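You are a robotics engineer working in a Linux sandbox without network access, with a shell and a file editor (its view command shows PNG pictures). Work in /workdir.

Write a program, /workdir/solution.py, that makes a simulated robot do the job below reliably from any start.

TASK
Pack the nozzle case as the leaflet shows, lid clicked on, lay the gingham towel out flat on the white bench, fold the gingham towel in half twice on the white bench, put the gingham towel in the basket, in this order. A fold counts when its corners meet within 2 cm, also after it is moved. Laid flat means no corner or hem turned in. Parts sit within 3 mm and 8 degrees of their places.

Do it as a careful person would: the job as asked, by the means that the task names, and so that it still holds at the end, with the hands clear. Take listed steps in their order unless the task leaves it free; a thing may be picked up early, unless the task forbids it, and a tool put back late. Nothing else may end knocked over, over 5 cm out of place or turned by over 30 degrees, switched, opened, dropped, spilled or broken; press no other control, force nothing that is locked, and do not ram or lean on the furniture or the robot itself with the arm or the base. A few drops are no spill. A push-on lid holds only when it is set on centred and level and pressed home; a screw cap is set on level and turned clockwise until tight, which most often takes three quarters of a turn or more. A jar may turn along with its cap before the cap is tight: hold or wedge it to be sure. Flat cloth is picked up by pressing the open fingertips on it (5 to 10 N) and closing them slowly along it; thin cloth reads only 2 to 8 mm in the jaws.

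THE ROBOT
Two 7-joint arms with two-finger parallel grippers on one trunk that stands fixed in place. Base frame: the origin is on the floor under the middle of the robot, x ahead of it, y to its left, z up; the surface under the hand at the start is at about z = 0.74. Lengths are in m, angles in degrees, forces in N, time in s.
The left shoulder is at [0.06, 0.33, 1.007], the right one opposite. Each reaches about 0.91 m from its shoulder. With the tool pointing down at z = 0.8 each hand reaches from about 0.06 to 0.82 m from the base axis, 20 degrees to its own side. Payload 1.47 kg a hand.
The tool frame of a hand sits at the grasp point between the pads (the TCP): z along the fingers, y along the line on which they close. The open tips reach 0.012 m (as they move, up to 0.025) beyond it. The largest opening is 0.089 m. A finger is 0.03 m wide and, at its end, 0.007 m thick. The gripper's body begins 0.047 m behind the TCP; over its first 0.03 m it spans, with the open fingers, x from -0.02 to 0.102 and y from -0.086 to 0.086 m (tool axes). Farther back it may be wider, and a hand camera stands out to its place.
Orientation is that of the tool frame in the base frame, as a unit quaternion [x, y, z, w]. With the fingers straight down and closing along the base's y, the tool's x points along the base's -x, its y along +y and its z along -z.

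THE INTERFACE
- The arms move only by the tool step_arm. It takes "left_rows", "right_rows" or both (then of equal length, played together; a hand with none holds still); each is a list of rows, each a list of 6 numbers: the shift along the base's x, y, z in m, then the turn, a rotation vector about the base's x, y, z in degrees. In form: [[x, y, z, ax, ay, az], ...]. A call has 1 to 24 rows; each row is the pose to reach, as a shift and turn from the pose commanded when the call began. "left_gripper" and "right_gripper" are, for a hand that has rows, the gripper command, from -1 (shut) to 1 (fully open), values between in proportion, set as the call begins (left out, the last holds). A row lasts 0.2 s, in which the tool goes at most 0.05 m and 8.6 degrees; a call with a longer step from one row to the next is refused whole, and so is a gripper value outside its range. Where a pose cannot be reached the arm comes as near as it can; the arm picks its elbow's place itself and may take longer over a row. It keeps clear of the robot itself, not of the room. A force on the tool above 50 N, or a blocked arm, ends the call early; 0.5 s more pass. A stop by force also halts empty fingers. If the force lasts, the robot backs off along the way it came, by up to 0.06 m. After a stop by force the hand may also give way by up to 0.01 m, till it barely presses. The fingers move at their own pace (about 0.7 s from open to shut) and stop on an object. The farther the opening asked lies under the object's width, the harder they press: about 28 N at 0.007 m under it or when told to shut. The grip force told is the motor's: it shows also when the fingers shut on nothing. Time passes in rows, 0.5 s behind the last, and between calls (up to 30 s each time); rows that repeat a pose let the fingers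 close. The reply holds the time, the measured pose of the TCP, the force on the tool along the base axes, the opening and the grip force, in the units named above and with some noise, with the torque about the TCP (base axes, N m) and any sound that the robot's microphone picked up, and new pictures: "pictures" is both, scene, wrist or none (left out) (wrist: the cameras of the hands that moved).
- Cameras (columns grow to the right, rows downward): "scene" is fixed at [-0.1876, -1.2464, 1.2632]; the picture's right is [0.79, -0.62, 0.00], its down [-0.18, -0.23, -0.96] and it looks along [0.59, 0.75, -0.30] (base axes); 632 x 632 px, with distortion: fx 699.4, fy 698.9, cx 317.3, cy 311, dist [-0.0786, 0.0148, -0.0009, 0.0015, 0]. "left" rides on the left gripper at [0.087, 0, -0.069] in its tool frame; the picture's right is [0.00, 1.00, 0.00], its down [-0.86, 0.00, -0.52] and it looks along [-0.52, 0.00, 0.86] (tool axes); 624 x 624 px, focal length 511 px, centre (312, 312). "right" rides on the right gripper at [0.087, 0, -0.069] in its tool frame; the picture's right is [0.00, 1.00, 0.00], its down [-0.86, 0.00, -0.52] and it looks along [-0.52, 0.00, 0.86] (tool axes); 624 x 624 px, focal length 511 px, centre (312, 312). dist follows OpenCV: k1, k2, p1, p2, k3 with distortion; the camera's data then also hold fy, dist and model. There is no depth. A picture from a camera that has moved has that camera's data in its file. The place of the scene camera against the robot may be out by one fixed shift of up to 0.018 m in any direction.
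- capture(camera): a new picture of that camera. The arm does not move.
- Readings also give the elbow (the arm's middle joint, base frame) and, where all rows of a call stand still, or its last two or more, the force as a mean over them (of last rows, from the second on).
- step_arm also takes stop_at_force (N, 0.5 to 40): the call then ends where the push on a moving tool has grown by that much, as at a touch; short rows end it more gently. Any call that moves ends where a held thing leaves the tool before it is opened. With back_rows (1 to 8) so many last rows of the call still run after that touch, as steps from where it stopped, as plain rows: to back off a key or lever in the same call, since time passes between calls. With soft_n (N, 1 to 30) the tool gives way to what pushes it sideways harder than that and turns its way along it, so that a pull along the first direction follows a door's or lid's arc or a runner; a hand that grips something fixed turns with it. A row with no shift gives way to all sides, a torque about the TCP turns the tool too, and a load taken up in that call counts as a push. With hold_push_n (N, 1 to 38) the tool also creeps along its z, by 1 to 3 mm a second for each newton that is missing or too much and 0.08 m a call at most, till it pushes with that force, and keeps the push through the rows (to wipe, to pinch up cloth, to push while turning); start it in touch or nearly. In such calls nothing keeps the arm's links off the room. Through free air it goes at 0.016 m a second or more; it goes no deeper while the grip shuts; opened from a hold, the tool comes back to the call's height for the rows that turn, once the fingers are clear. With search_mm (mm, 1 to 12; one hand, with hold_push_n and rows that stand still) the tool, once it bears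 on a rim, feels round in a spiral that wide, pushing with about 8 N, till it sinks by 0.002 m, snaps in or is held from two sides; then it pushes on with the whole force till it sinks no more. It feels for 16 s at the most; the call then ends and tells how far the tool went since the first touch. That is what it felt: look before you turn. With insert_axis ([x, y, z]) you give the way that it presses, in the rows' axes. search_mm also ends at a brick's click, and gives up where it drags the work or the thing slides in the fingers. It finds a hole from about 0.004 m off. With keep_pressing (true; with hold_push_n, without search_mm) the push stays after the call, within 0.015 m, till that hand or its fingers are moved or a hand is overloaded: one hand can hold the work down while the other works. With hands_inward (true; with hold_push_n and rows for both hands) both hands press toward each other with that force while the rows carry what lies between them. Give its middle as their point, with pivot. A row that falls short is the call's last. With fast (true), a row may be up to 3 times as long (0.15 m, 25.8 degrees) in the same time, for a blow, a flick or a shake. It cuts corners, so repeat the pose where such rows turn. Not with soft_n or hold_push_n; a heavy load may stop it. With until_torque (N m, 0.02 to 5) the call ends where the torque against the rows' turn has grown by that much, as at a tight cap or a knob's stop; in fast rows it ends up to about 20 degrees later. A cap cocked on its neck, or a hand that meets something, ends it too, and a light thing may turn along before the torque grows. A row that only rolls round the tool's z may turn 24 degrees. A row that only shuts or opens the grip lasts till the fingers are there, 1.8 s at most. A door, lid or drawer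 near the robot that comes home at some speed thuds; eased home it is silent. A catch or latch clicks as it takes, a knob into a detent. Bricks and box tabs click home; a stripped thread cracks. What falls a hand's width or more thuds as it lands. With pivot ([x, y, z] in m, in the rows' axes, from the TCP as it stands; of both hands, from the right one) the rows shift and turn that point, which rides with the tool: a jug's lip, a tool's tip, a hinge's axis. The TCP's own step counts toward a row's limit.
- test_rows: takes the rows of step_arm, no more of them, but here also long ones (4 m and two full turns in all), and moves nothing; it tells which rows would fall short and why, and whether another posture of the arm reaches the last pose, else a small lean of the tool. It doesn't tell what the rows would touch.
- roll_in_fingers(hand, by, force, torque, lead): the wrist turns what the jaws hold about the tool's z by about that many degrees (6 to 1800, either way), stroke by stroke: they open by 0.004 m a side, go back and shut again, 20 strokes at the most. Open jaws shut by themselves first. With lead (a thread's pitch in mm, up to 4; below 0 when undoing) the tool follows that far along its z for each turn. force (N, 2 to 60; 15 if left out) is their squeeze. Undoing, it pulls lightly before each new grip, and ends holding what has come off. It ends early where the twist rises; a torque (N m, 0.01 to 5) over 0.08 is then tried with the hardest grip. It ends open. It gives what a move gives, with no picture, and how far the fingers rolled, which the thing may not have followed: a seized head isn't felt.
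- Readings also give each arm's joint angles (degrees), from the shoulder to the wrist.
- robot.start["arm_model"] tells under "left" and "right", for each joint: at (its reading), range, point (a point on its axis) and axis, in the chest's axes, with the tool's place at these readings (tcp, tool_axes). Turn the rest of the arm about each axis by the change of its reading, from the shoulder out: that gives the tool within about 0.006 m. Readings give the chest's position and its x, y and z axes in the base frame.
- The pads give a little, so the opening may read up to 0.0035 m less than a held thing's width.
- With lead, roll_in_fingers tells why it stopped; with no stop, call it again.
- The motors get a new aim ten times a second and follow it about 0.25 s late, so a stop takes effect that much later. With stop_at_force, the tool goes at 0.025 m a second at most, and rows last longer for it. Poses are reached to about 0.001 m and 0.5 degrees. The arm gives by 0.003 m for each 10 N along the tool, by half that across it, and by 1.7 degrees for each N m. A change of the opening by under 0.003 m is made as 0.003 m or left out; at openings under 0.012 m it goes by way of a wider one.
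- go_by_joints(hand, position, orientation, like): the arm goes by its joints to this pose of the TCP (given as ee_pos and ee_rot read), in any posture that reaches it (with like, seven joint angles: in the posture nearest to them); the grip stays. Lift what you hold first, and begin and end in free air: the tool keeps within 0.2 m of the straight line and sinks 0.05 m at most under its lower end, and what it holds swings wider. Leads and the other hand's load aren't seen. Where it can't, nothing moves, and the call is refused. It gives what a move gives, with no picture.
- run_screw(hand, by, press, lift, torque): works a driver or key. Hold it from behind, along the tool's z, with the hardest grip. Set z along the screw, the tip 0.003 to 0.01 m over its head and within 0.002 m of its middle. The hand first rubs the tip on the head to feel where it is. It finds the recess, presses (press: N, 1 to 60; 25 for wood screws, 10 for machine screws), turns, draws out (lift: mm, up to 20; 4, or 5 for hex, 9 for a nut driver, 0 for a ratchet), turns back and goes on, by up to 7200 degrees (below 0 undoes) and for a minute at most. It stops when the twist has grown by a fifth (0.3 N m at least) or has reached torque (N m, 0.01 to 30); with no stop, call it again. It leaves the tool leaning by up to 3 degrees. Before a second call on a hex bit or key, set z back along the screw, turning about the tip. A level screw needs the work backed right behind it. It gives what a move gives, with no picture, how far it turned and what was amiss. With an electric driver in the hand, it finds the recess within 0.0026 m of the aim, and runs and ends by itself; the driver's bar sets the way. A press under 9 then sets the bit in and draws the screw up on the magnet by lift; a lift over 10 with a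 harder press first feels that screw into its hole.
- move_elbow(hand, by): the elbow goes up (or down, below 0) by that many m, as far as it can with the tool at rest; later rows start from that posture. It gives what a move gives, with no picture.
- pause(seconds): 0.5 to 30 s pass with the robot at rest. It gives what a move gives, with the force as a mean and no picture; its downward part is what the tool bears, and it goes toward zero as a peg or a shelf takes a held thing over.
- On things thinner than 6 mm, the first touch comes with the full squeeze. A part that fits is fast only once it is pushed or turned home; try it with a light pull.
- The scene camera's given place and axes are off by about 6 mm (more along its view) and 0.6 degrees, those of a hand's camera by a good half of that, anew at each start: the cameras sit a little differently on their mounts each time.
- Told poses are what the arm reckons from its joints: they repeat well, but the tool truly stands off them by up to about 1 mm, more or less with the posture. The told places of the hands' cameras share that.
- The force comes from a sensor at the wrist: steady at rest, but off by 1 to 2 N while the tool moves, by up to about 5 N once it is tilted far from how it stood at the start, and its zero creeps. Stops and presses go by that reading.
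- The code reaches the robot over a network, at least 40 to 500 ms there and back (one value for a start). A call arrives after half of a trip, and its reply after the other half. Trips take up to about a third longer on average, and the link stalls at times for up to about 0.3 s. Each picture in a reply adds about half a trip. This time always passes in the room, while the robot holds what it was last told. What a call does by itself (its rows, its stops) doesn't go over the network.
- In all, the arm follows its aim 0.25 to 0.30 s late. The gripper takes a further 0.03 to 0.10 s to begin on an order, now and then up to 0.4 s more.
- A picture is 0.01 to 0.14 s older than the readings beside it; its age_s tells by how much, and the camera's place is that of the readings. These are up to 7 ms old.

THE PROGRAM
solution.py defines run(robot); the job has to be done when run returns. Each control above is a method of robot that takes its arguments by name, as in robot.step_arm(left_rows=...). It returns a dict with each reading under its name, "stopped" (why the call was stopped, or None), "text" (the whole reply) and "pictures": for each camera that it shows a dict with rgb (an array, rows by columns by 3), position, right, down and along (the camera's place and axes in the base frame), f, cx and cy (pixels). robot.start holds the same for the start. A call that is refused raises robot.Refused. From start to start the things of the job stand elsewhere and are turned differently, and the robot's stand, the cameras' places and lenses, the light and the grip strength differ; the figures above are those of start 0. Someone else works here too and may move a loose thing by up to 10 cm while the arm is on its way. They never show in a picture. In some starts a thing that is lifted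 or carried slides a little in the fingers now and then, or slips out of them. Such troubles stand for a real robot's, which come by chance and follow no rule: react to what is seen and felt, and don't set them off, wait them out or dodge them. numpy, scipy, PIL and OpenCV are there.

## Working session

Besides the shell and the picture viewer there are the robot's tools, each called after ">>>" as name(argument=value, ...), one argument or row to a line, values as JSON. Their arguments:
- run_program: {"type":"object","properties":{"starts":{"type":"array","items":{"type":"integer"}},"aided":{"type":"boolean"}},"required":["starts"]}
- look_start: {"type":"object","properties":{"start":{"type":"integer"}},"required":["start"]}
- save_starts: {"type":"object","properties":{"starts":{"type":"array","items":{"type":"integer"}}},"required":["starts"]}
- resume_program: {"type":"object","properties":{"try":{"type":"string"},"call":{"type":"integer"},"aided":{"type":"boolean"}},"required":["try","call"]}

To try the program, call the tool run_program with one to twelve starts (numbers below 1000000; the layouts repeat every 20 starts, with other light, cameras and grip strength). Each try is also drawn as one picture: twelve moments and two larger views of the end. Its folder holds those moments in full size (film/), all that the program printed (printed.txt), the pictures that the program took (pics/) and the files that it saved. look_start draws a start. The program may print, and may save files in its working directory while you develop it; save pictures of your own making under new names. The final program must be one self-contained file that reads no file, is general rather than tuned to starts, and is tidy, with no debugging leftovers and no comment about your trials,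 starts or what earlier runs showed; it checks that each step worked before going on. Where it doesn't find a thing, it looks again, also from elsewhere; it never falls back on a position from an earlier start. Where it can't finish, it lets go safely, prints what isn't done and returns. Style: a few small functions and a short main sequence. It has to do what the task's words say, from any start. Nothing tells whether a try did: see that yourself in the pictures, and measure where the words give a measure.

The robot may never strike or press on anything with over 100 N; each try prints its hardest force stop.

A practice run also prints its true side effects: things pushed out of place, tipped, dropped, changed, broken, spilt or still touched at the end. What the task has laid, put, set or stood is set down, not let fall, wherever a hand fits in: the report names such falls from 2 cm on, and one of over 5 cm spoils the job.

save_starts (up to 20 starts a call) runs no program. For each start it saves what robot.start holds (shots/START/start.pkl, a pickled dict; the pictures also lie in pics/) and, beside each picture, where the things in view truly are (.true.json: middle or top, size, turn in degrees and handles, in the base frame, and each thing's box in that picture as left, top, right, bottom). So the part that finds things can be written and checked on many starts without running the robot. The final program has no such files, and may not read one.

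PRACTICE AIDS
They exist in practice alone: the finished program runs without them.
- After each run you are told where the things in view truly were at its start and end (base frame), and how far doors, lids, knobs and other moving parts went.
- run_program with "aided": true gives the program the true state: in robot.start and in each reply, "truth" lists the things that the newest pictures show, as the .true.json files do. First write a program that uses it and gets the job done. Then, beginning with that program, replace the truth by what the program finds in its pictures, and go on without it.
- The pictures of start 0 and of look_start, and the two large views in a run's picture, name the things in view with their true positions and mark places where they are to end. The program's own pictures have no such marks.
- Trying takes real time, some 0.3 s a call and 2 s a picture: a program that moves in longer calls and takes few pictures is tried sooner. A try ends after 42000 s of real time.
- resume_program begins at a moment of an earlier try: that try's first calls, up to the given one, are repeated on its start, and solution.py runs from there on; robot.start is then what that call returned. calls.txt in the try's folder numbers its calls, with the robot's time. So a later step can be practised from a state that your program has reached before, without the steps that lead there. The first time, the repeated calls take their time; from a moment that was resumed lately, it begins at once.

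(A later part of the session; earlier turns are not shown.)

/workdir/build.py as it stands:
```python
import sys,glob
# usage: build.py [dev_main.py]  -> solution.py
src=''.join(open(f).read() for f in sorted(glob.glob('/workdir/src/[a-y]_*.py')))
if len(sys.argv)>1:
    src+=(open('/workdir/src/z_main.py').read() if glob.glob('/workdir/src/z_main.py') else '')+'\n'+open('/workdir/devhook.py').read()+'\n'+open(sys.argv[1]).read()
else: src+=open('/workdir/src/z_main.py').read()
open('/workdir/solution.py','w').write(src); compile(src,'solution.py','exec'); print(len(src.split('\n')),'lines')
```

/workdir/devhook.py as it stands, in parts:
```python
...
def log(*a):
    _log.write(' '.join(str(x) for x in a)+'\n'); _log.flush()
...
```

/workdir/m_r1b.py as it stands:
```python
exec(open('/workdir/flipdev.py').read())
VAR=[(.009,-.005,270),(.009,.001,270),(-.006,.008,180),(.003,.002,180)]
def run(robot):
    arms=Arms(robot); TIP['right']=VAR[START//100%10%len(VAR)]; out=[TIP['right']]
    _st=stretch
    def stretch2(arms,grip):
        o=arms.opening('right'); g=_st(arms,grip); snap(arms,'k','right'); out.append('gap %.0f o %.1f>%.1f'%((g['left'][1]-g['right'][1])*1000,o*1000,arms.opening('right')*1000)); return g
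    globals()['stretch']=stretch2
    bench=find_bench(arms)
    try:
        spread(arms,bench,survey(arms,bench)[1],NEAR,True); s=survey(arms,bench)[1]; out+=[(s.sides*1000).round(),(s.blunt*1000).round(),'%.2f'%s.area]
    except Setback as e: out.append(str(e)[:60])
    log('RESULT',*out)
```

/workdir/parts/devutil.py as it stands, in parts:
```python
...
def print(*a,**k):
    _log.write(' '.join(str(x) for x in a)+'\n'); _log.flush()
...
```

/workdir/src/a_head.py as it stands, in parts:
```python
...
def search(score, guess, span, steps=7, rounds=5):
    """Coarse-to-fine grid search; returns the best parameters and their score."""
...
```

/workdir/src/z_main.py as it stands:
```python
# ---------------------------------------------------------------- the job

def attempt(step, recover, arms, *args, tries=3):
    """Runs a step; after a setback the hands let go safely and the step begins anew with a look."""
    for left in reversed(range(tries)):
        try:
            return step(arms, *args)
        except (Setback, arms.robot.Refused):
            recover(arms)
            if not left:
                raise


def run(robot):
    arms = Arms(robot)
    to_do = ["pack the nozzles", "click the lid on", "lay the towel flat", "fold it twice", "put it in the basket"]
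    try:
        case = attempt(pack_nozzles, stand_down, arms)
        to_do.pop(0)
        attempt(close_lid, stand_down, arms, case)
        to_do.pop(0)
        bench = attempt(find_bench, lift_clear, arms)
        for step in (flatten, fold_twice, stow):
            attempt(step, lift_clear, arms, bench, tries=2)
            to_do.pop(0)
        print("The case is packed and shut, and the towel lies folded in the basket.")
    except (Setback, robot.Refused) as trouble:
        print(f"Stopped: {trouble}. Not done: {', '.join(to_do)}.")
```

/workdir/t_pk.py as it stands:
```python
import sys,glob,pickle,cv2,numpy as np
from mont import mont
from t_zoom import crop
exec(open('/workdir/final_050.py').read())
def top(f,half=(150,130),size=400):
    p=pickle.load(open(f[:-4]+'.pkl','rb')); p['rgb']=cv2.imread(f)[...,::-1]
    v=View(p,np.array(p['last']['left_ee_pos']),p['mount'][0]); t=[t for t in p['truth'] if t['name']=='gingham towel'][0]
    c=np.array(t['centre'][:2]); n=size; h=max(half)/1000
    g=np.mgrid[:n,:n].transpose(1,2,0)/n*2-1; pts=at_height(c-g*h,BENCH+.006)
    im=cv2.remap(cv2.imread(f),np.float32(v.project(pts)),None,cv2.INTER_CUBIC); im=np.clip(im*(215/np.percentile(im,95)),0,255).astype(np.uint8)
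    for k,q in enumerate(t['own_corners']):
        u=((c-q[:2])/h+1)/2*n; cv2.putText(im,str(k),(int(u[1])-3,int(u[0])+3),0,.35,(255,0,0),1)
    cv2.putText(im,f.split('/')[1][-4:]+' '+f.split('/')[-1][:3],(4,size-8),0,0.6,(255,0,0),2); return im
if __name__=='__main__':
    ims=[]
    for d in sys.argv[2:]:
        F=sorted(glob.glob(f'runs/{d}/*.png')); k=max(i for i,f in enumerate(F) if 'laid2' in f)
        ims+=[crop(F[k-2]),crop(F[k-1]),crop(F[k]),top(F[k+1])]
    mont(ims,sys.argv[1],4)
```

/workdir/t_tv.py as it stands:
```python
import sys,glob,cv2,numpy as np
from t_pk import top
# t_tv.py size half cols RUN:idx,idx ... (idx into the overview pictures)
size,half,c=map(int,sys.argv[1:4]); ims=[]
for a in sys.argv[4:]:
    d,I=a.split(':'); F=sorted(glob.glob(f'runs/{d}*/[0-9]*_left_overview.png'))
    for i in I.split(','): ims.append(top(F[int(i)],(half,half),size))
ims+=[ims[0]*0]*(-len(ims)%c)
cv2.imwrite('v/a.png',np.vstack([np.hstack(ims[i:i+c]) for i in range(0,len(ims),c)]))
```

>>> run_program(
  starts=[2000,2003,2008,2100,2103,2108,2200,2203,2208,2300,2303,2308],
  aided=true,
)

```text
start 2000: the program ran to its end; ended at 54 s after 32 calls; force stops 0; side effects: nz towel is still touched; picture: runs/124_start2000/film.png
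truly, at the start (base frame, m): nozzle case middle [0.501, -0.333, 0.76], turned -76.0 degrees; large piping nozzle middle [0.403, -0.291, 0.764], turned -76.0 degrees; large piping nozzle middle [0.35, -0.348, 0.764], turned -76.0 degrees; large piping nozzle middle [0.424, -0.374, 0.764], turned -76.0 degrees; large piping nozzle middle [0.371, -0.431, 0.764], turned -76.0 degrees; small piping nozzle middle [0.34, -0.306, 0.759], turned -76.0 degrees; small piping nozzle middle [0.413, -0.332, 0.759], turned -76.0 degrees; small piping nozzle middle [0.361, -0.39, 0.759], turned -76.0 degrees; small piping nozzle middle [0.434, -0.416, 0.759], turned -76.0 degrees; nozzle case lid middle [0.584, -0.312, 0.769], turned -76.0 degrees; gingham towel middle [0.454, 0.023, 0.762], its own corners [[0.441, 0.047, 0.741], [0.523, -0.1, 0.745], [0.374, -0.082, 0.741], [0.417, 0.193, 0.761]], 21% lying open; white bench top [0.596, 0.045, 0.74], turned -90.0 degrees; basket top [0.435, 0.471, 0.745], turned -93.0 degrees; draining tray middle [0.462, -0.342, 0.744], turned -76.0 degrees; nozzle leaflet middle [0.783, 0.086, 0.873], turned -85.0 degrees
truly, at the end (base frame, m): nozzle case middle [0.501, -0.333, 0.76], turned -76.0 degrees; large piping nozzle middle [0.403, -0.291, 0.764], turned -76.0 degrees; large piping nozzle middle [0.35, -0.348, 0.764], turned -76.0 degrees; large piping nozzle middle [0.424, -0.374, 0.764], turned -76.0 degrees; large piping nozzle middle [0.371, -0.431, 0.764], turned -76.0 degrees; small piping nozzle middle [0.34, -0.306, 0.759], turned -76.0 degrees; small piping nozzle middle [0.413, -0.332, 0.759], turned -76.0 degrees; small piping nozzle middle [0.361, -0.39, 0.759], turned -76.0 degrees; small piping nozzle middle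 [0.434, -0.416, 0.759], turned -76.0 degrees; nozzle case lid middle [0.584, -0.312, 0.769], turned -76.0 degrees; gingham towel middle [0.4, 0.039, 0.742], its own corners [[0.318, 0.309, 0.741], [0.223, -0.143, 0.691], [0.49, -0.227, 0.741], [0.547, 0.222, 0.778]], 92% lying open; basket top [0.435, 0.471, 0.745], turned -93.0 degrees; draining tray middle [0.462, -0.342, 0.744], turned -76.0 degrees; nozzle leaflet middle [0.783, 0.086, 0.873], turned -85.0 degrees; basket middle [0.435, 0.471, 0.762], turned -93.0 degrees; washing tub middle [0.783, 0.467, 0.782], turned -2.0 degrees

start 2003: the program ran to its end; ended at 63 s after 34 calls; force stops 0; side effects: nz towel is still touched; picture: runs/124_start2003/film.png
truly, at the start (base frame, m): nozzle case middle [0.501, -0.38, 0.76], turned -90.0 degrees; large piping nozzle middle [0.416, -0.316, 0.764], turned -90.0 degrees; large piping nozzle middle [0.351, -0.359, 0.764], turned -90.0 degrees; large piping nozzle middle [0.416, -0.402, 0.764], turned -90.0 degrees; large piping nozzle middle [0.351, -0.445, 0.764], turned -90.0 degrees; small piping nozzle middle [0.351, -0.316, 0.759], turned -90.0 degrees; small piping nozzle middle [0.416, -0.359, 0.759], turned -90.0 degrees; small piping nozzle middle [0.351, -0.402, 0.759], turned -90.0 degrees; small piping nozzle middle [0.416, -0.445, 0.759], turned -90.0 degrees; nozzle case lid middle [0.586, -0.38, 0.769], turned -90.0 degrees; gingham towel middle [0.454, -0.027, 0.762], its own corners [[0.441, -0.003, 0.741], [0.523, -0.15, 0.745], [0.374, -0.132, 0.741], [0.417, 0.143, 0.761]], 21% lying open; white bench top [0.596, -0.005, 0.74], turned -90.0 degrees; basket top [0.452, 0.423, 0.745], turned -82.0 degrees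; draining tray middle [0.461, -0.38, 0.744], turned -90.0 degrees; nozzle leaflet middle [0.792, 0.028, 0.873], turned -95.0 degrees
truly, at the end (base frame, m): nozzle case middle [0.501, -0.38, 0.76], turned -90.0 degrees; large piping nozzle middle [0.416, -0.316, 0.764], turned -90.0 degrees; large piping nozzle middle [0.351, -0.359, 0.764], turned -90.0 degrees; large piping nozzle middle [0.416, -0.402, 0.764], turned -90.0 degrees; large piping nozzle middle [0.351, -0.445, 0.764], turned -90.0 degrees; small piping nozzle middle [0.351, -0.316, 0.759], turned -90.0 degrees; small piping nozzle middle [0.416, -0.359, 0.759], turned -90.0 degrees; small piping nozzle middle [0.351, -0.402, 0.759], turned -90.0 degrees; small piping nozzle middle [0.416, -0.445, 0.759], turned -90.0 degrees; nozzle case lid middle [0.586, -0.38, 0.769], turned -90.0 degrees; gingham towel middle [0.233, 0.287, 0.835], its own corners [[0.379, 0.288, 0.849], [0.186, 0.493, 0.661], [0.2, 0.291, 0.661], [0.216, 0.154, 1.074]], 26% lying open; white bench top [0.596, -0.005, 0.74], turned -90.0 degrees; basket top [0.452, 0.423, 0.745], turned -82.0 degrees; draining tray middle [0.461, -0.38, 0.744], turned -90.0 degrees

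start 2008: the program ran to its end; ended at 49 s after 29 calls; force stops 0; side effects: nz towel is still touched; picture: runs/124_start2008/film.png
truly, at the start (base frame, m): nozzle case middle [0.501, -0.28, 0.76], turned -90.0 degrees; large piping nozzle middle [0.416, -0.216, 0.764], turned -90.0 degrees; large piping nozzle middle [0.351, -0.259, 0.764], turned -90.0 degrees; large piping nozzle middle [0.416, -0.302, 0.764], turned -90.0 degrees; large piping nozzle middle [0.351, -0.345, 0.764], turned -90.0 degrees; small piping nozzle middle [0.351, -0.216, 0.759], turned -90.0 degrees; small piping nozzle middle [0.416, -0.259, 0.759], turned -90.0 degrees; small piping nozzle middle [0.351, -0.302, 0.759], turned -90.0 degrees; small piping nozzle middle [0.416, -0.345, 0.759], turned -90.0 degrees; nozzle case lid middle [0.586, -0.28, 0.769], turned -90.0 degrees; gingham towel middle [0.454, 0.073, 0.762], its own corners [[0.441, 0.097, 0.741], [0.523, -0.05, 0.745], [0.374, -0.032, 0.741], [0.417, 0.243, 0.761]], 21% lying open; white bench top [0.596, 0.095, 0.74], turned -90.0 degrees; basket top [0.427, 0.479, 0.745], turned -92.0 degrees; draining tray middle [0.461, -0.28, 0.744], turned -90.0 degrees
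truly, at the end (base frame, m): nozzle case middle [0.501, -0.28, 0.76], turned -90.0 degrees; large piping nozzle middle [0.416, -0.216, 0.764], turned -90.0 degrees; large piping nozzle middle [0.351, -0.259, 0.764], turned -90.0 degrees; large piping nozzle middle [0.416, -0.302, 0.764], turned -90.0 degrees; large piping nozzle middle [0.351, -0.345, 0.764], turned -90.0 degrees; small piping nozzle middle [0.351, -0.216, 0.759], turned -90.0 degrees; small piping nozzle middle [0.416, -0.259, 0.759], turned -90.0 degrees; small piping nozzle middle [0.351, -0.302, 0.759], turned -90.0 degrees; small piping nozzle middle [0.416, -0.345, 0.759], turned -90.0 degrees; nozzle case lid middle [0.586, -0.28, 0.769], turned -90.0 degrees; gingham towel middle [0.484, 0.256, 0.838], its own corners [[0.55, 0.317, 0.806], [0.48, 0.122, 0.742], [0.501, 0.14, 0.776], [0.463, 0.296, 1.089]], 19% lying open; white bench top [0.596, 0.095, 0.74], turned -90.0 degrees; basket top [0.427, 0.479, 0.745], turned -92.0 degrees; draining tray middle [0.461, -0.28, 0.744], turned -90.0 degrees; basket middle [0.427, 0.479, 0.762], turned -92.0 degrees

start 2100: the program ran to its end; ended at 59 s after 37 calls; force stops 0; side effects: none; picture: runs/124_start2100/film.png
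truly, at the start (base frame, m): nozzle case middle [0.501, -0.333, 0.76], turned -76.0 degrees; large piping nozzle middle [0.403, -0.29, 0.764], turned -76.0 degrees; large piping nozzle middle [0.35, -0.348, 0.764], turned -76.0 degrees; large piping nozzle middle [0.424, -0.374, 0.764], turned -76.0 degrees; large piping nozzle middle [0.371, -0.431, 0.764], turned -76.0 degrees; small piping nozzle middle [0.34, -0.306, 0.759], turned -76.0 degrees; small piping nozzle middle [0.413, -0.332, 0.759], turned -76.0 degrees; small piping nozzle middle [0.361, -0.39, 0.759], turned -76.0 degrees; small piping nozzle middle [0.434, -0.416, 0.759], turned -76.0 degrees; nozzle case lid middle [0.584, -0.312, 0.769], turned -76.0 degrees; gingham towel middle [0.454, 0.023, 0.762], its own corners [[0.441, 0.048, 0.741], [0.523, -0.1, 0.745], [0.374, -0.082, 0.741], [0.417, 0.193, 0.761]], 21% lying open; white bench top [0.596, 0.045, 0.74], turned -90.0 degrees; draining tray middle [0.462, -0.342, 0.744], turned -76.0 degrees
truly, at the end (base frame, m): nozzle case middle [0.501, -0.333, 0.76], turned -76.0 degrees; large piping nozzle middle [0.403, -0.29, 0.764], turned -76.0 degrees; large piping nozzle middle [0.35, -0.348, 0.764], turned -76.0 degrees; large piping nozzle middle [0.424, -0.374, 0.764], turned -76.0 degrees; large piping nozzle middle [0.371, -0.431, 0.764], turned -76.0 degrees; small piping nozzle middle [0.34, -0.306, 0.759], turned -76.0 degrees; small piping nozzle middle [0.413, -0.332, 0.759], turned -76.0 degrees; small piping nozzle middle [0.361, -0.39, 0.759], turned -76.0 degrees; small piping nozzle middle [0.434, -0.416, 0.759], turned -76.0 degrees; nozzle case lid middle [0.584, -0.312, 0.769], turned -76.0 degrees; gingham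 towel middle [0.456, 0.076, 0.742], its own corners [[0.318, 0.321, 0.741], [0.296, -0.147, 0.742], [0.543, -0.159, 0.741], [0.627, 0.29, 0.755]], 94% lying open; white bench top [0.596, 0.045, 0.74], turned -90.0 degrees; draining tray middle [0.462, -0.342, 0.744], turned -76.0 degrees; basket middle [0.434, 0.471, 0.762], turned -93.0 degrees; nozzle leaflet middle [0.783, 0.086, 0.873], turned -85.0 degrees

start 2103: the program ran to its end; ended at 73 s after 45 calls; force stops 0; side effects: none; picture: runs/124_start2103/film.png
truly, at the start (base frame, m): nozzle case middle [0.501, -0.38, 0.76], turned -90.0 degrees; large piping nozzle middle [0.416, -0.316, 0.764], turned -90.0 degrees; large piping nozzle middle [0.351, -0.359, 0.764], turned -90.0 degrees; large piping nozzle middle [0.416, -0.402, 0.764], turned -90.0 degrees; large piping nozzle middle [0.351, -0.445, 0.764], turned -90.0 degrees; small piping nozzle middle [0.351, -0.316, 0.759], turned -90.0 degrees; small piping nozzle middle [0.416, -0.359, 0.759], turned -90.0 degrees; small piping nozzle middle [0.351, -0.402, 0.759], turned -90.0 degrees; small piping nozzle middle [0.416, -0.445, 0.759], turned -90.0 degrees; nozzle case lid middle [0.586, -0.38, 0.769], turned -90.0 degrees; gingham towel middle [0.454, -0.027, 0.762], its own corners [[0.441, -0.003, 0.741], [0.523, -0.15, 0.745], [0.374, -0.132, 0.741], [0.417, 0.143, 0.761]], 21% lying open; white bench top [0.596, -0.005, 0.74], turned -90.0 degrees; draining tray middle [0.461, -0.38, 0.744], turned -90.0 degrees
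truly, at the end (base frame, m): nozzle case middle [0.501, -0.38, 0.76], turned -90.0 degrees; large piping nozzle middle [0.416, -0.316, 0.764], turned -90.0 degrees; large piping nozzle middle [0.351, -0.359, 0.764], turned -90.0 degrees; large piping nozzle middle [0.416, -0.402, 0.764], turned -90.0 degrees; large piping nozzle middle [0.351, -0.445, 0.764], turned -90.0 degrees; small piping nozzle middle [0.351, -0.316, 0.759], turned -90.0 degrees; small piping nozzle middle [0.416, -0.359, 0.759], turned -90.0 degrees; small piping nozzle middle [0.351, -0.402, 0.759], turned -90.0 degrees; small piping nozzle middle [0.416, -0.445, 0.759], turned -90.0 degrees; nozzle case lid middle [0.586, -0.38, 0.769], turned -90.0 degrees; gingham towel middle [0.459, 0.019, 0.742], its own corners [[0.328, 0.268, 0.741], [0.294, -0.201, 0.743], [0.539, -0.218, 0.741], [0.636, 0.228, 0.757]], 94% lying open; white bench top [0.596, -0.005, 0.74], turned -90.0 degrees; draining tray middle [0.461, -0.38, 0.744], turned -90.0 degrees; basket middle [0.452, 0.423, 0.762], turned -82.0 degrees; nozzle leaflet middle [0.792, 0.028, 0.873], turned -95.0 degrees; purple t-shirt middle [0.779, 0.4, 0.776], its own corners (two of the hem, then the upper outer ends) [[0.787, 0.321, 0.745], [0.777, 0.393, 0.745], [0.877, 0.452, 0.745], [0.705, 0.343, 0.745]], the middle of its top edge [0.801, 0.485, 0.749], 20% lying open

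start 2108: the program ran to its end; ended at 71 s after 36 calls; force stops 0; side effects: none; picture: runs/124_start2108/film.png
truly, at the start (base frame, m): nozzle case middle [0.501, -0.28, 0.76], turned -90.0 degrees; large piping nozzle middle [0.416, -0.216, 0.764], turned -90.0 degrees; large piping nozzle middle [0.351, -0.259, 0.764], turned -90.0 degrees; large piping nozzle middle [0.416, -0.302, 0.764], turned -90.0 degrees; large piping nozzle middle [0.351, -0.345, 0.764], turned -90.0 degrees; small piping nozzle middle [0.351, -0.216, 0.759], turned -90.0 degrees; small piping nozzle middle [0.416, -0.259, 0.759], turned -90.0 degrees; small piping nozzle middle [0.351, -0.302, 0.759], turned -90.0 degrees; small piping nozzle middle [0.416, -0.345, 0.759], turned -90.0 degrees; nozzle case lid middle [0.586, -0.28, 0.769], turned -90.0 degrees; gingham towel middle [0.454, 0.073, 0.762], its own corners [[0.441, 0.097, 0.741], [0.523, -0.05, 0.745], [0.374, -0.032, 0.741], [0.417, 0.243, 0.761]], 21% lying open; white bench top [0.596, 0.095, 0.74], turned -90.0 degrees; draining tray middle [0.461, -0.28, 0.744], turned -90.0 degrees; nozzle leaflet middle [0.785, 0.098, 0.873], turned -98.0 degrees
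truly, at the end (base frame, m): nozzle case middle [0.501, -0.28, 0.76], turned -90.0 degrees; large piping nozzle middle [0.416, -0.216, 0.764], turned -90.0 degrees; large piping nozzle middle [0.351, -0.259, 0.764], turned -90.0 degrees; large piping nozzle middle [0.416, -0.302, 0.764], turned -90.0 degrees; large piping nozzle middle [0.351, -0.345, 0.764], turned -90.0 degrees; small piping nozzle middle [0.351, -0.216, 0.759], turned -90.0 degrees; small piping nozzle middle [0.416, -0.259, 0.759], turned -90.0 degrees; small piping nozzle middle [0.351, -0.302, 0.759], turned -90.0 degrees; small piping nozzle middle [0.416, -0.345, 0.759], turned -90.0 degrees; nozzle case lid middle [0.586, -0.28, 0.769], turned -90.0 degrees; gingham towel middle [0.457, 0.106, 0.743], its own corners [[0.325, 0.35, 0.741], [0.294, -0.066, 0.76], [0.521, -0.129, 0.742], [0.636, 0.313, 0.757]], 87% lying open; white bench top [0.596, 0.095, 0.74], turned -90.0 degrees; draining tray middle [0.461, -0.28, 0.744], turned -90.0 degrees; basket middle [0.427, 0.479, 0.762], turned -92.0 degrees; nozzle leaflet middle [0.785, 0.098, 0.873], turned -98.0 degrees

start 2200: the program ran to its end; ended at 64 s after 35 calls; force stops 0; side effects: none; picture: runs/124_start2200/film.png
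truly, at the start (base frame, m): nozzle case middle [0.501, -0.333, 0.76], turned -76.0 degrees; large piping nozzle middle [0.403, -0.29, 0.764], turned -76.0 degrees; large piping nozzle middle [0.35, -0.348, 0.764], turned -76.0 degrees; large piping nozzle middle [0.424, -0.374, 0.764], turned -76.0 degrees; large piping nozzle middle [0.371, -0.431, 0.764], turned -76.0 degrees; small piping nozzle middle [0.34, -0.306, 0.759], turned -76.0 degrees; small piping nozzle middle [0.413, -0.332, 0.759], turned -76.0 degrees; small piping nozzle middle [0.361, -0.39, 0.759], turned -76.0 degrees; small piping nozzle middle [0.434, -0.416, 0.759], turned -76.0 degrees; nozzle case lid middle [0.584, -0.312, 0.769], turned -76.0 degrees; gingham towel middle [0.454, 0.023, 0.762], its own corners [[0.441, 0.048, 0.741], [0.523, -0.1, 0.745], [0.374, -0.082, 0.741], [0.417, 0.193, 0.761]], 21% lying open; white bench top [0.596, 0.045, 0.74], turned -90.0 degrees; basket top [0.434, 0.471, 0.745], turned -93.0 degrees; draining tray middle [0.462, -0.342, 0.744], turned -76.0 degrees; nozzle leaflet middle [0.783, 0.086, 0.873], turned -85.0 degrees
truly, at the end (base frame, m): nozzle case middle [0.501, -0.333, 0.76], turned -76.0 degrees; large piping nozzle middle [0.403, -0.29, 0.764], turned -76.0 degrees; large piping nozzle middle [0.35, -0.348, 0.764], turned -76.0 degrees; large piping nozzle middle [0.424, -0.374, 0.764], turned -76.0 degrees; large piping nozzle middle [0.371, -0.431, 0.764], turned -76.0 degrees; small piping nozzle middle [0.34, -0.306, 0.759], turned -76.0 degrees; small piping nozzle middle [0.413, -0.332, 0.759], turned -76.0 degrees; small piping nozzle middle [0.361, -0.39, 0.759], turned -76.0 degrees; small piping nozzle middle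 [0.434, -0.416, 0.759], turned -76.0 degrees; nozzle case lid middle [0.584, -0.312, 0.769], turned -76.0 degrees; gingham towel middle [0.472, 0.056, 0.742], its own corners [[0.322, 0.296, 0.741], [0.328, -0.177, 0.742], [0.585, -0.172, 0.744], [0.633, 0.282, 0.756]], 95% lying open; white bench top [0.596, 0.045, 0.74], turned -90.0 degrees; basket top [0.434, 0.471, 0.745], turned -93.0 degrees; draining tray middle [0.462, -0.342, 0.744], turned -76.0 degrees; basket middle [0.434, 0.471, 0.762], turned -93.0 degrees; nozzle leaflet middle [0.783, 0.086, 0.873], turned -85.0 degrees

start 2203: the program ran to its end; ended at 38 s after 23 calls; force stops 0; side effects: nz towel is still touched; picture: runs/124_start2203/film.png
truly, at the start (base frame, m): nozzle case middle [0.501, -0.38, 0.76], turned -90.0 degrees; large piping nozzle middle [0.416, -0.315, 0.764], turned -90.0 degrees; large piping nozzle middle [0.351, -0.358, 0.764], turned -90.0 degrees; large piping nozzle middle [0.416, -0.401, 0.764], turned -90.0 degrees; large piping nozzle middle [0.351, -0.444, 0.764], turned -90.0 degrees; small piping nozzle middle [0.351, -0.315, 0.759], turned -90.0 degrees; small piping nozzle middle [0.416, -0.358, 0.759], turned -90.0 degrees; small piping nozzle middle [0.351, -0.401, 0.759], turned -90.0 degrees; small piping nozzle middle [0.416, -0.444, 0.759], turned -90.0 degrees; nozzle case lid middle [0.586, -0.38, 0.769], turned -90.0 degrees; gingham towel middle [0.454, -0.027, 0.762], its own corners [[0.441, -0.002, 0.741], [0.523, -0.15, 0.745], [0.374, -0.132, 0.741], [0.417, 0.143, 0.761]], 21% lying open; white bench top [0.596, -0.005, 0.74], turned -90.0 degrees; nozzle leaflet middle [0.792, 0.028, 0.873], turned -95.0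 degrees; draining tray middle [0.461, -0.38, 0.744], turned -90.0 degrees
truly, at the end (base frame, m): nozzle case middle [0.501, -0.38, 0.76], turned -90.0 degrees; large piping nozzle middle [0.416, -0.315, 0.764], turned -90.0 degrees; large piping nozzle middle [0.351, -0.358, 0.764], turned -90.0 degrees; large piping nozzle middle [0.416, -0.401, 0.764], turned -90.0 degrees; large piping nozzle middle [0.351, -0.444, 0.764], turned -90.0 degrees; small piping nozzle middle [0.351, -0.315, 0.759], turned -90.0 degrees; small piping nozzle middle [0.416, -0.358, 0.759], turned -90.0 degrees; small piping nozzle middle [0.351, -0.401, 0.759], turned -90.0 degrees; small piping nozzle middle [0.416, -0.444, 0.759], turned -90.0 degrees; nozzle case lid middle [0.586, -0.38, 0.769], turned -90.0 degrees; gingham towel middle [0.452, -0.03, 0.76], its own corners [[0.44, -0.003, 0.741], [0.523, -0.15, 0.744], [0.38, -0.117, 0.741], [0.414, 0.135, 0.755]], 21% lying open; white bench top [0.596, -0.005, 0.74], turned -90.0 degrees; draining tray middle [0.461, -0.38, 0.744], turned -90.0 degrees; basket middle [0.452, 0.423, 0.762], turned -82.0 degrees; nozzle leaflet middle [0.792, 0.028, 0.873], turned -95.0 degrees

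start 2208: the program ran to its end; ended at 74 s after 39 calls; force stops 0; side effects: none; picture: runs/124_start2208/film.png
truly, at the start (base frame, m): nozzle case middle [0.501, -0.28, 0.76], turned -90.0 degrees; large piping nozzle middle [0.416, -0.215, 0.764], turned -90.0 degrees; large piping nozzle middle [0.351, -0.258, 0.764], turned -90.0 degrees; large piping nozzle middle [0.416, -0.301, 0.764], turned -90.0 degrees; large piping nozzle middle [0.351, -0.344, 0.764], turned -90.0 degrees; small piping nozzle middle [0.351, -0.215, 0.759], turned -90.0 degrees; small piping nozzle middle [0.416, -0.258, 0.759], turned -90.0 degrees; small piping nozzle middle [0.351, -0.301, 0.759], turned -90.0 degrees; small piping nozzle middle [0.416, -0.344, 0.759], turned -90.0 degrees; nozzle case lid middle [0.586, -0.28, 0.769], turned -90.0 degrees; gingham towel middle [0.454, 0.073, 0.762], its own corners [[0.441, 0.098, 0.741], [0.523, -0.05, 0.745], [0.374, -0.032, 0.741], [0.417, 0.243, 0.761]], 21% lying open; white bench top [0.596, 0.095, 0.74], turned -90.0 degrees; basket top [0.427, 0.48, 0.745], turned -92.0 degrees; draining tray middle [0.461, -0.28, 0.744], turned -90.0 degrees; nozzle leaflet middle [0.785, 0.099, 0.873], turned -98.0 degrees
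truly, at the end (base frame, m): nozzle case middle [0.501, -0.28, 0.76], turned -90.0 degrees; large piping nozzle middle [0.416, -0.215, 0.764], turned -90.0 degrees; large piping nozzle middle [0.351, -0.258, 0.764], turned -90.0 degrees; large piping nozzle middle [0.416, -0.301, 0.764], turned -90.0 degrees; large piping nozzle middle [0.351, -0.344, 0.764], turned -90.0 degrees; small piping nozzle middle [0.351, -0.215, 0.759], turned -90.0 degrees; small piping nozzle middle [0.416, -0.258, 0.759], turned -90.0 degrees; small piping nozzle middle [0.351, -0.301, 0.759], turned -90.0 degrees; small piping nozzle middle [0.416, -0.344, 0.759], turned -90.0 degrees; nozzle case lid middle [0.586, -0.28, 0.769], turned -90.0 degrees; gingham towel middle [0.469, 0.068, 0.741], its own corners [[0.317, 0.307, 0.741], [0.324, -0.164, 0.742], [0.618, -0.166, 0.745], [0.625, 0.298, 0.752]], 97% lying open; white bench top [0.596, 0.095, 0.74], turned -90.0 degrees; basket top [0.427, 0.48, 0.745], turned -92.0 degrees; draining tray middle [0.461, -0.28, 0.744], turned -90.0 degrees; basket middle [0.427, 0.48, 0.762], turned -92.0 degrees; nozzle leaflet middle [0.785, 0.099, 0.873], turned -98.0 degrees

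start 2300: the program ran to its end; ended at 66 s after 37 calls; force stops 0; side effects: none; picture: runs/124_start2300/film.png
truly, at the start (base frame, m): nozzle case middle [0.501, -0.333, 0.76], turned -76.0 degrees; large piping nozzle middle [0.403, -0.291, 0.764], turned -76.0 degrees; large piping nozzle middle [0.35, -0.348, 0.764], turned -76.0 degrees; large piping nozzle middle [0.424, -0.374, 0.764], turned -76.0 degrees; large piping nozzle middle [0.371, -0.431, 0.764], turned -76.0 degrees; small piping nozzle middle [0.34, -0.306, 0.759], turned -76.0 degrees; small piping nozzle middle [0.413, -0.332, 0.759], turned -76.0 degrees; small piping nozzle middle [0.361, -0.39, 0.759], turned -76.0 degrees; small piping nozzle middle [0.434, -0.416, 0.759], turned -76.0 degrees; nozzle case lid middle [0.584, -0.312, 0.769], turned -76.0 degrees; gingham towel middle [0.454, 0.023, 0.762], its own corners [[0.441, 0.047, 0.741], [0.523, -0.1, 0.745], [0.374, -0.082, 0.741], [0.417, 0.193, 0.761]], 21% lying open; white bench top [0.596, 0.045, 0.74], turned -90.0 degrees; draining tray middle [0.462, -0.342, 0.744], turned -76.0 degrees; nozzle leaflet middle [0.783, 0.086, 0.873], turned -85.0 degrees
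truly, at the end (base frame, m): nozzle case middle [0.501, -0.333, 0.76], turned -76.0 degrees; large piping nozzle middle [0.403, -0.291, 0.764], turned -76.0 degrees; large piping nozzle middle [0.35, -0.348, 0.764], turned -76.0 degrees; large piping nozzle middle [0.424, -0.374, 0.764], turned -76.0 degrees; large piping nozzle middle [0.371, -0.431, 0.764], turned -76.0 degrees; small piping nozzle middle [0.34, -0.306, 0.759], turned -76.0 degrees; small piping nozzle middle [0.413, -0.332, 0.759], turned -76.0 degrees; small piping nozzle middle [0.361, -0.39, 0.759], turned -76.0 degrees; small piping nozzle middle [0.434, -0.416, 0.759], turned -76.0 degrees; nozzle case lid middle [0.584, -0.312, 0.769], turned -76.0 degrees; gingham towel middle [0.47, 0.065, 0.743], its own corners [[0.313, 0.298, 0.741], [0.346, -0.163, 0.742], [0.65, -0.126, 0.741], [0.623, 0.283, 0.756]], 91% lying open; white bench top [0.596, 0.045, 0.74], turned -90.0 degrees; draining tray middle [0.462, -0.342, 0.744], turned -76.0 degrees; basket middle [0.435, 0.471, 0.762], turned -93.0 degrees; nozzle leaflet middle [0.783, 0.086, 0.873], turned -85.0 degrees; purple t-shirt middle [0.773, 0.471, 0.776], its own corners (two of the hem, then the upper outer ends) [[0.776, 0.392, 0.745], [0.77, 0.464, 0.745], [0.874, 0.515, 0.745], [0.695, 0.419, 0.745]], the middle of its top edge [0.801, 0.554, 0.749], 21% lying open

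start 2303: the program ran to its end; ended at 74 s after 40 calls; force stops 0; side effects: none; picture: runs/124_start2303/film.png
truly, at the start (base frame, m): nozzle case middle [0.501, -0.38, 0.76], turned -90.0 degrees; large piping nozzle middle [0.416, -0.316, 0.764], turned -90.0 degrees; large piping nozzle middle [0.351, -0.359, 0.764], turned -90.0 degrees; large piping nozzle middle [0.416, -0.402, 0.764], turned -90.0 degrees; large piping nozzle middle [0.351, -0.445, 0.764], turned -90.0 degrees; small piping nozzle middle [0.351, -0.316, 0.759], turned -90.0 degrees; small piping nozzle middle [0.416, -0.359, 0.759], turned -90.0 degrees; small piping nozzle middle [0.351, -0.402, 0.759], turned -90.0 degrees; small piping nozzle middle [0.416, -0.445, 0.759], turned -90.0 degrees; nozzle case lid middle [0.586, -0.38, 0.769], turned -90.0 degrees; gingham towel middle [0.454, -0.027, 0.762], its own corners [[0.441, -0.003, 0.741], [0.523, -0.15, 0.745], [0.374, -0.132, 0.741], [0.417, 0.143, 0.761]], 21% lying open; white bench top [0.596, -0.005, 0.74], turned -90.0 degrees; draining tray middle [0.461, -0.38, 0.744], turned -90.0 degrees
truly, at the end (base frame, m): nozzle case middle [0.501, -0.38, 0.76], turned -90.0 degrees; large piping nozzle middle [0.416, -0.316, 0.764], turned -90.0 degrees; large piping nozzle middle [0.351, -0.359, 0.764], turned -90.0 degrees; large piping nozzle middle [0.416, -0.402, 0.764], turned -90.0 degrees; large piping nozzle middle [0.351, -0.445, 0.764], turned -90.0 degrees; small piping nozzle middle [0.351, -0.316, 0.759], turned -90.0 degrees; small piping nozzle middle [0.416, -0.359, 0.759], turned -90.0 degrees; small piping nozzle middle [0.351, -0.402, 0.759], turned -90.0 degrees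; small piping nozzle middle [0.416, -0.445, 0.759], turned -90.0 degrees; nozzle case lid middle [0.586, -0.38, 0.769], turned -90.0 degrees; gingham towel middle [0.462, 0.0, 0.742], its own corners [[0.317, 0.241, 0.741], [0.318, -0.228, 0.742], [0.602, -0.193, 0.773], [0.625, 0.216, 0.756]], 93% lying open; white bench top [0.596, -0.005, 0.74], turned -90.0 degrees; draining tray middle [0.461, -0.38, 0.744], turned -90.0 degrees; basket middle [0.452, 0.423, 0.762], turned -82.0 degrees; nozzle leaflet middle [0.792, 0.028, 0.873], turned -95.0 degrees

start 2308: the program ran to its end; ended at 72 s after 38 calls; force stops 0; side effects: none; picture: runs/124_start2308/film.png
truly, at the start (base frame, m): nozzle case middle [0.501, -0.28, 0.76], turned -90.0 degrees; large piping nozzle middle [0.416, -0.216, 0.764], turned -90.0 degrees; large piping nozzle middle [0.351, -0.259, 0.764], turned -90.0 degrees; large piping nozzle middle [0.416, -0.302, 0.764], turned -90.0 degrees; large piping nozzle middle [0.351, -0.345, 0.764], turned -90.0 degrees; small piping nozzle middle [0.351, -0.216, 0.759], turned -90.0 degrees; small piping nozzle middle [0.416, -0.259, 0.759], turned -90.0 degrees; small piping nozzle middle [0.351, -0.302, 0.759], turned -90.0 degrees; small piping nozzle middle [0.416, -0.345, 0.759], turned -90.0 degrees; nozzle case lid middle [0.586, -0.28, 0.769], turned -90.0 degrees; gingham towel middle [0.454, 0.073, 0.762], its own corners [[0.441, 0.097, 0.741], [0.523, -0.05, 0.745], [0.374, -0.032, 0.741], [0.417, 0.243, 0.761]], 21% lying open; white bench top [0.596, 0.095, 0.74], turned -90.0 degrees; basket top [0.427, 0.479, 0.745], turned -92.0 degrees; draining tray middle [0.461, -0.28, 0.744], turned -90.0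 degrees; nozzle leaflet middle [0.785, 0.098, 0.873], turned -98.0 degrees
truly, at the end (base frame, m): nozzle case middle [0.501, -0.28, 0.76], turned -90.0 degrees; large piping nozzle middle [0.416, -0.216, 0.764], turned -90.0 degrees; large piping nozzle middle [0.351, -0.259, 0.764], turned -90.0 degrees; large piping nozzle middle [0.416, -0.302, 0.764], turned -90.0 degrees; large piping nozzle middle [0.351, -0.345, 0.764], turned -90.0 degrees; small piping nozzle middle [0.351, -0.216, 0.759], turned -90.0 degrees; small piping nozzle middle [0.416, -0.259, 0.759], turned -90.0 degrees; small piping nozzle middle [0.351, -0.302, 0.759], turned -90.0 degrees; small piping nozzle middle [0.416, -0.345, 0.759], turned -90.0 degrees; nozzle case lid middle [0.586, -0.28, 0.769], turned -90.0 degrees; gingham towel middle [0.467, 0.085, 0.742], its own corners [[0.315, 0.325, 0.741], [0.328, -0.146, 0.742], [0.637, -0.123, 0.742], [0.624, 0.304, 0.755]], 94% lying open; white bench top [0.596, 0.095, 0.74], turned -90.0 degrees; basket top [0.427, 0.479, 0.745], turned -92.0 degrees; draining tray middle [0.461, -0.28, 0.744], turned -90.0 degrees; basket middle [0.427, 0.479, 0.762], turned -92.0 degrees; nozzle leaflet middle [0.785, 0.098, 0.873], turned -98.0 degrees
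```

```bash
cd /workdir; for d in runs/124_*; do echo -n "${d: -4} "; grep RESULT $d/log.txt | cut -c8-; done; python3 t_tv.py 300 280 4 124_start2100:-1 124_start2103:-1 124_start2108:-1 124_start2200:-1 124_start2208:-1 124_start2300:-1 124_start2303:-1 124_start2308:-1
```

```text
2000 (0.009, -0.005, 270) gap 402 o 1.3>1.3 stopped in row 13 (right hand): the held thing left the tool
2003 (0.009, -0.005, 270) gap 401 o 1.6>1.2 stopped in row 9 (right hand): the held thing left the tool;
2008 (0.009, -0.005, 270) gap 417 o 0.8>0.0 a corner slipped out
2100 (0.009, 0.001, 270) gap 395 o 2.0>2.0 [467. 255. 451. 314.] [ 2.  5. 29.  1.] 0.95
2103 (0.009, 0.001, 270) gap 394 o 2.1>2.1 [469. 257. 451. 315.] [ 2.  5. 30.  2.] 0.95
2108 (0.009, 0.001, 270) gap 396 o 1.9>1.9 [442. 242. 451. 319.] [ 2.  5. 31.  2.] 0.88
2200 (-0.006, 0.008, 180) gap 431 o 2.0>2.0 [471. 278. 459. 316.] [2. 8. 7. 1.] 0.96
2203 (-0.006, 0.008, 180) missed a corner
2208 (-0.006, 0.008, 180) gap 431 o 1.9>1.9 [468. 296. 455. 312.] [ 2.  6. 11.  1.] 0.97
2300 (0.003, 0.002, 180) gap 371 o 2.4>2.4 [459. 302. 416. 316.] [5. 7. 6. 7.] 0.91
2303 (0.003, 0.002, 180) gap 372 o 2.9>2.0 [467. 293. 423. 314.] [ 2.  8. 12.  2.] 0.94
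2308 (0.003, 0.002, 180) gap 371 o 2.4>2.4 [470. 303. 431. 313.] [4. 7. 8. 3.] 0.94
```

View /workdir/v/a.png

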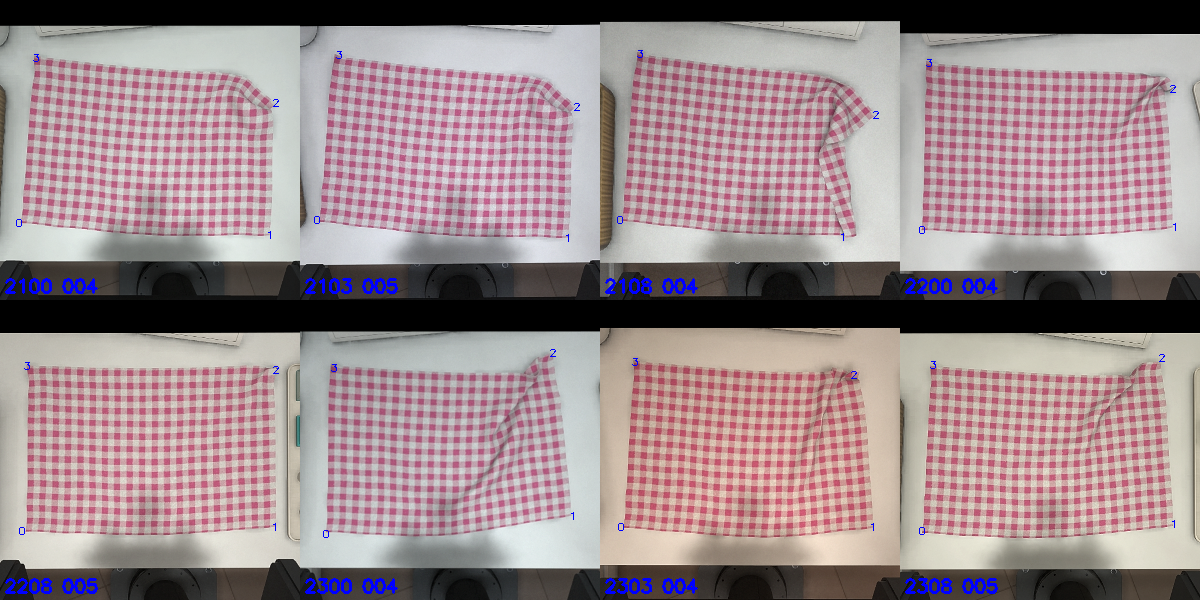

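```bash
cd /workdir && for d in runs/124_start22* runs/124_start23*; do python3 - $d <<'E'
import sys,re,numpy as np
C=None;n=0
for l in open(sys.argv[1]+'/log.txt'):
    if 'TRUE towel' in l and not n: C=np.array(eval(l.split('towel')[1].split('top')[0]))
    if 'hold_push_n' in l and n<4:
        m=re.search(r'r\[(.*?)\]y(-?\d+) F\[(.*?)\] o([\d.]+)',l); n+=1
        print(sys.argv[1][-4:] if n==1 else '|',((np.array(eval(m[1]))-C[2])*1000).round(1),m[4],end=' ')
print()
E
done
```

```text
2200 [-0.2 13.1 24.5] 40.4 | [ 0.6 13.6 25. ] 28.0 | [ 0.8 13.7 25.2] 15.6 | [ 0.5 13.3 24.8] 2.0 
2203 [-0.2 15.4 24.8] 40.8 | [ 0.9 15.  25.9] 27.9 | [ 0.5 15.2 26.4] 15.6 | [-0.2 14.4 26. ] 0.3 
2208 [-2.1 13.2 23.4] 40.3 | [-1.  14.2 24.5] 25.9 | [-1.  14.6 24.7] 16.0 | [-1.1 13.9 24.2] 1.9 
2300 [ 9.2  7.1 25. ] 40.8 | [10.5  8.  26. ] 28.0 | [10.3  8.1 26.2] 16.0 | [ 9.7  6.8 26.2] 2.4 
2303 [ 8.   6.1 25.2] 40.0 | [ 9.1  6.7 26.3] 28.4 | [ 9.   5.9 26.7] 14.7 | [ 9.1  5.5 26.4] 4.0 
2308 [ 8.1  7.1 24.8] 40.5 | [ 8.6  7.5 25.9] 27.6 | [ 8.5  7.6 26.2] 14.4 | [ 8.4  7.3 26. ] 4.3 
```

```bash
cd /workdir && sed -i 's/^VAR=.*/VAR=[(-.004,.005,180),(-.002,.007,180),(-.006,.004,180),0]/' m_r1b.py && python3 build.py m_r1b.py
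```

```text
1321 lines
```

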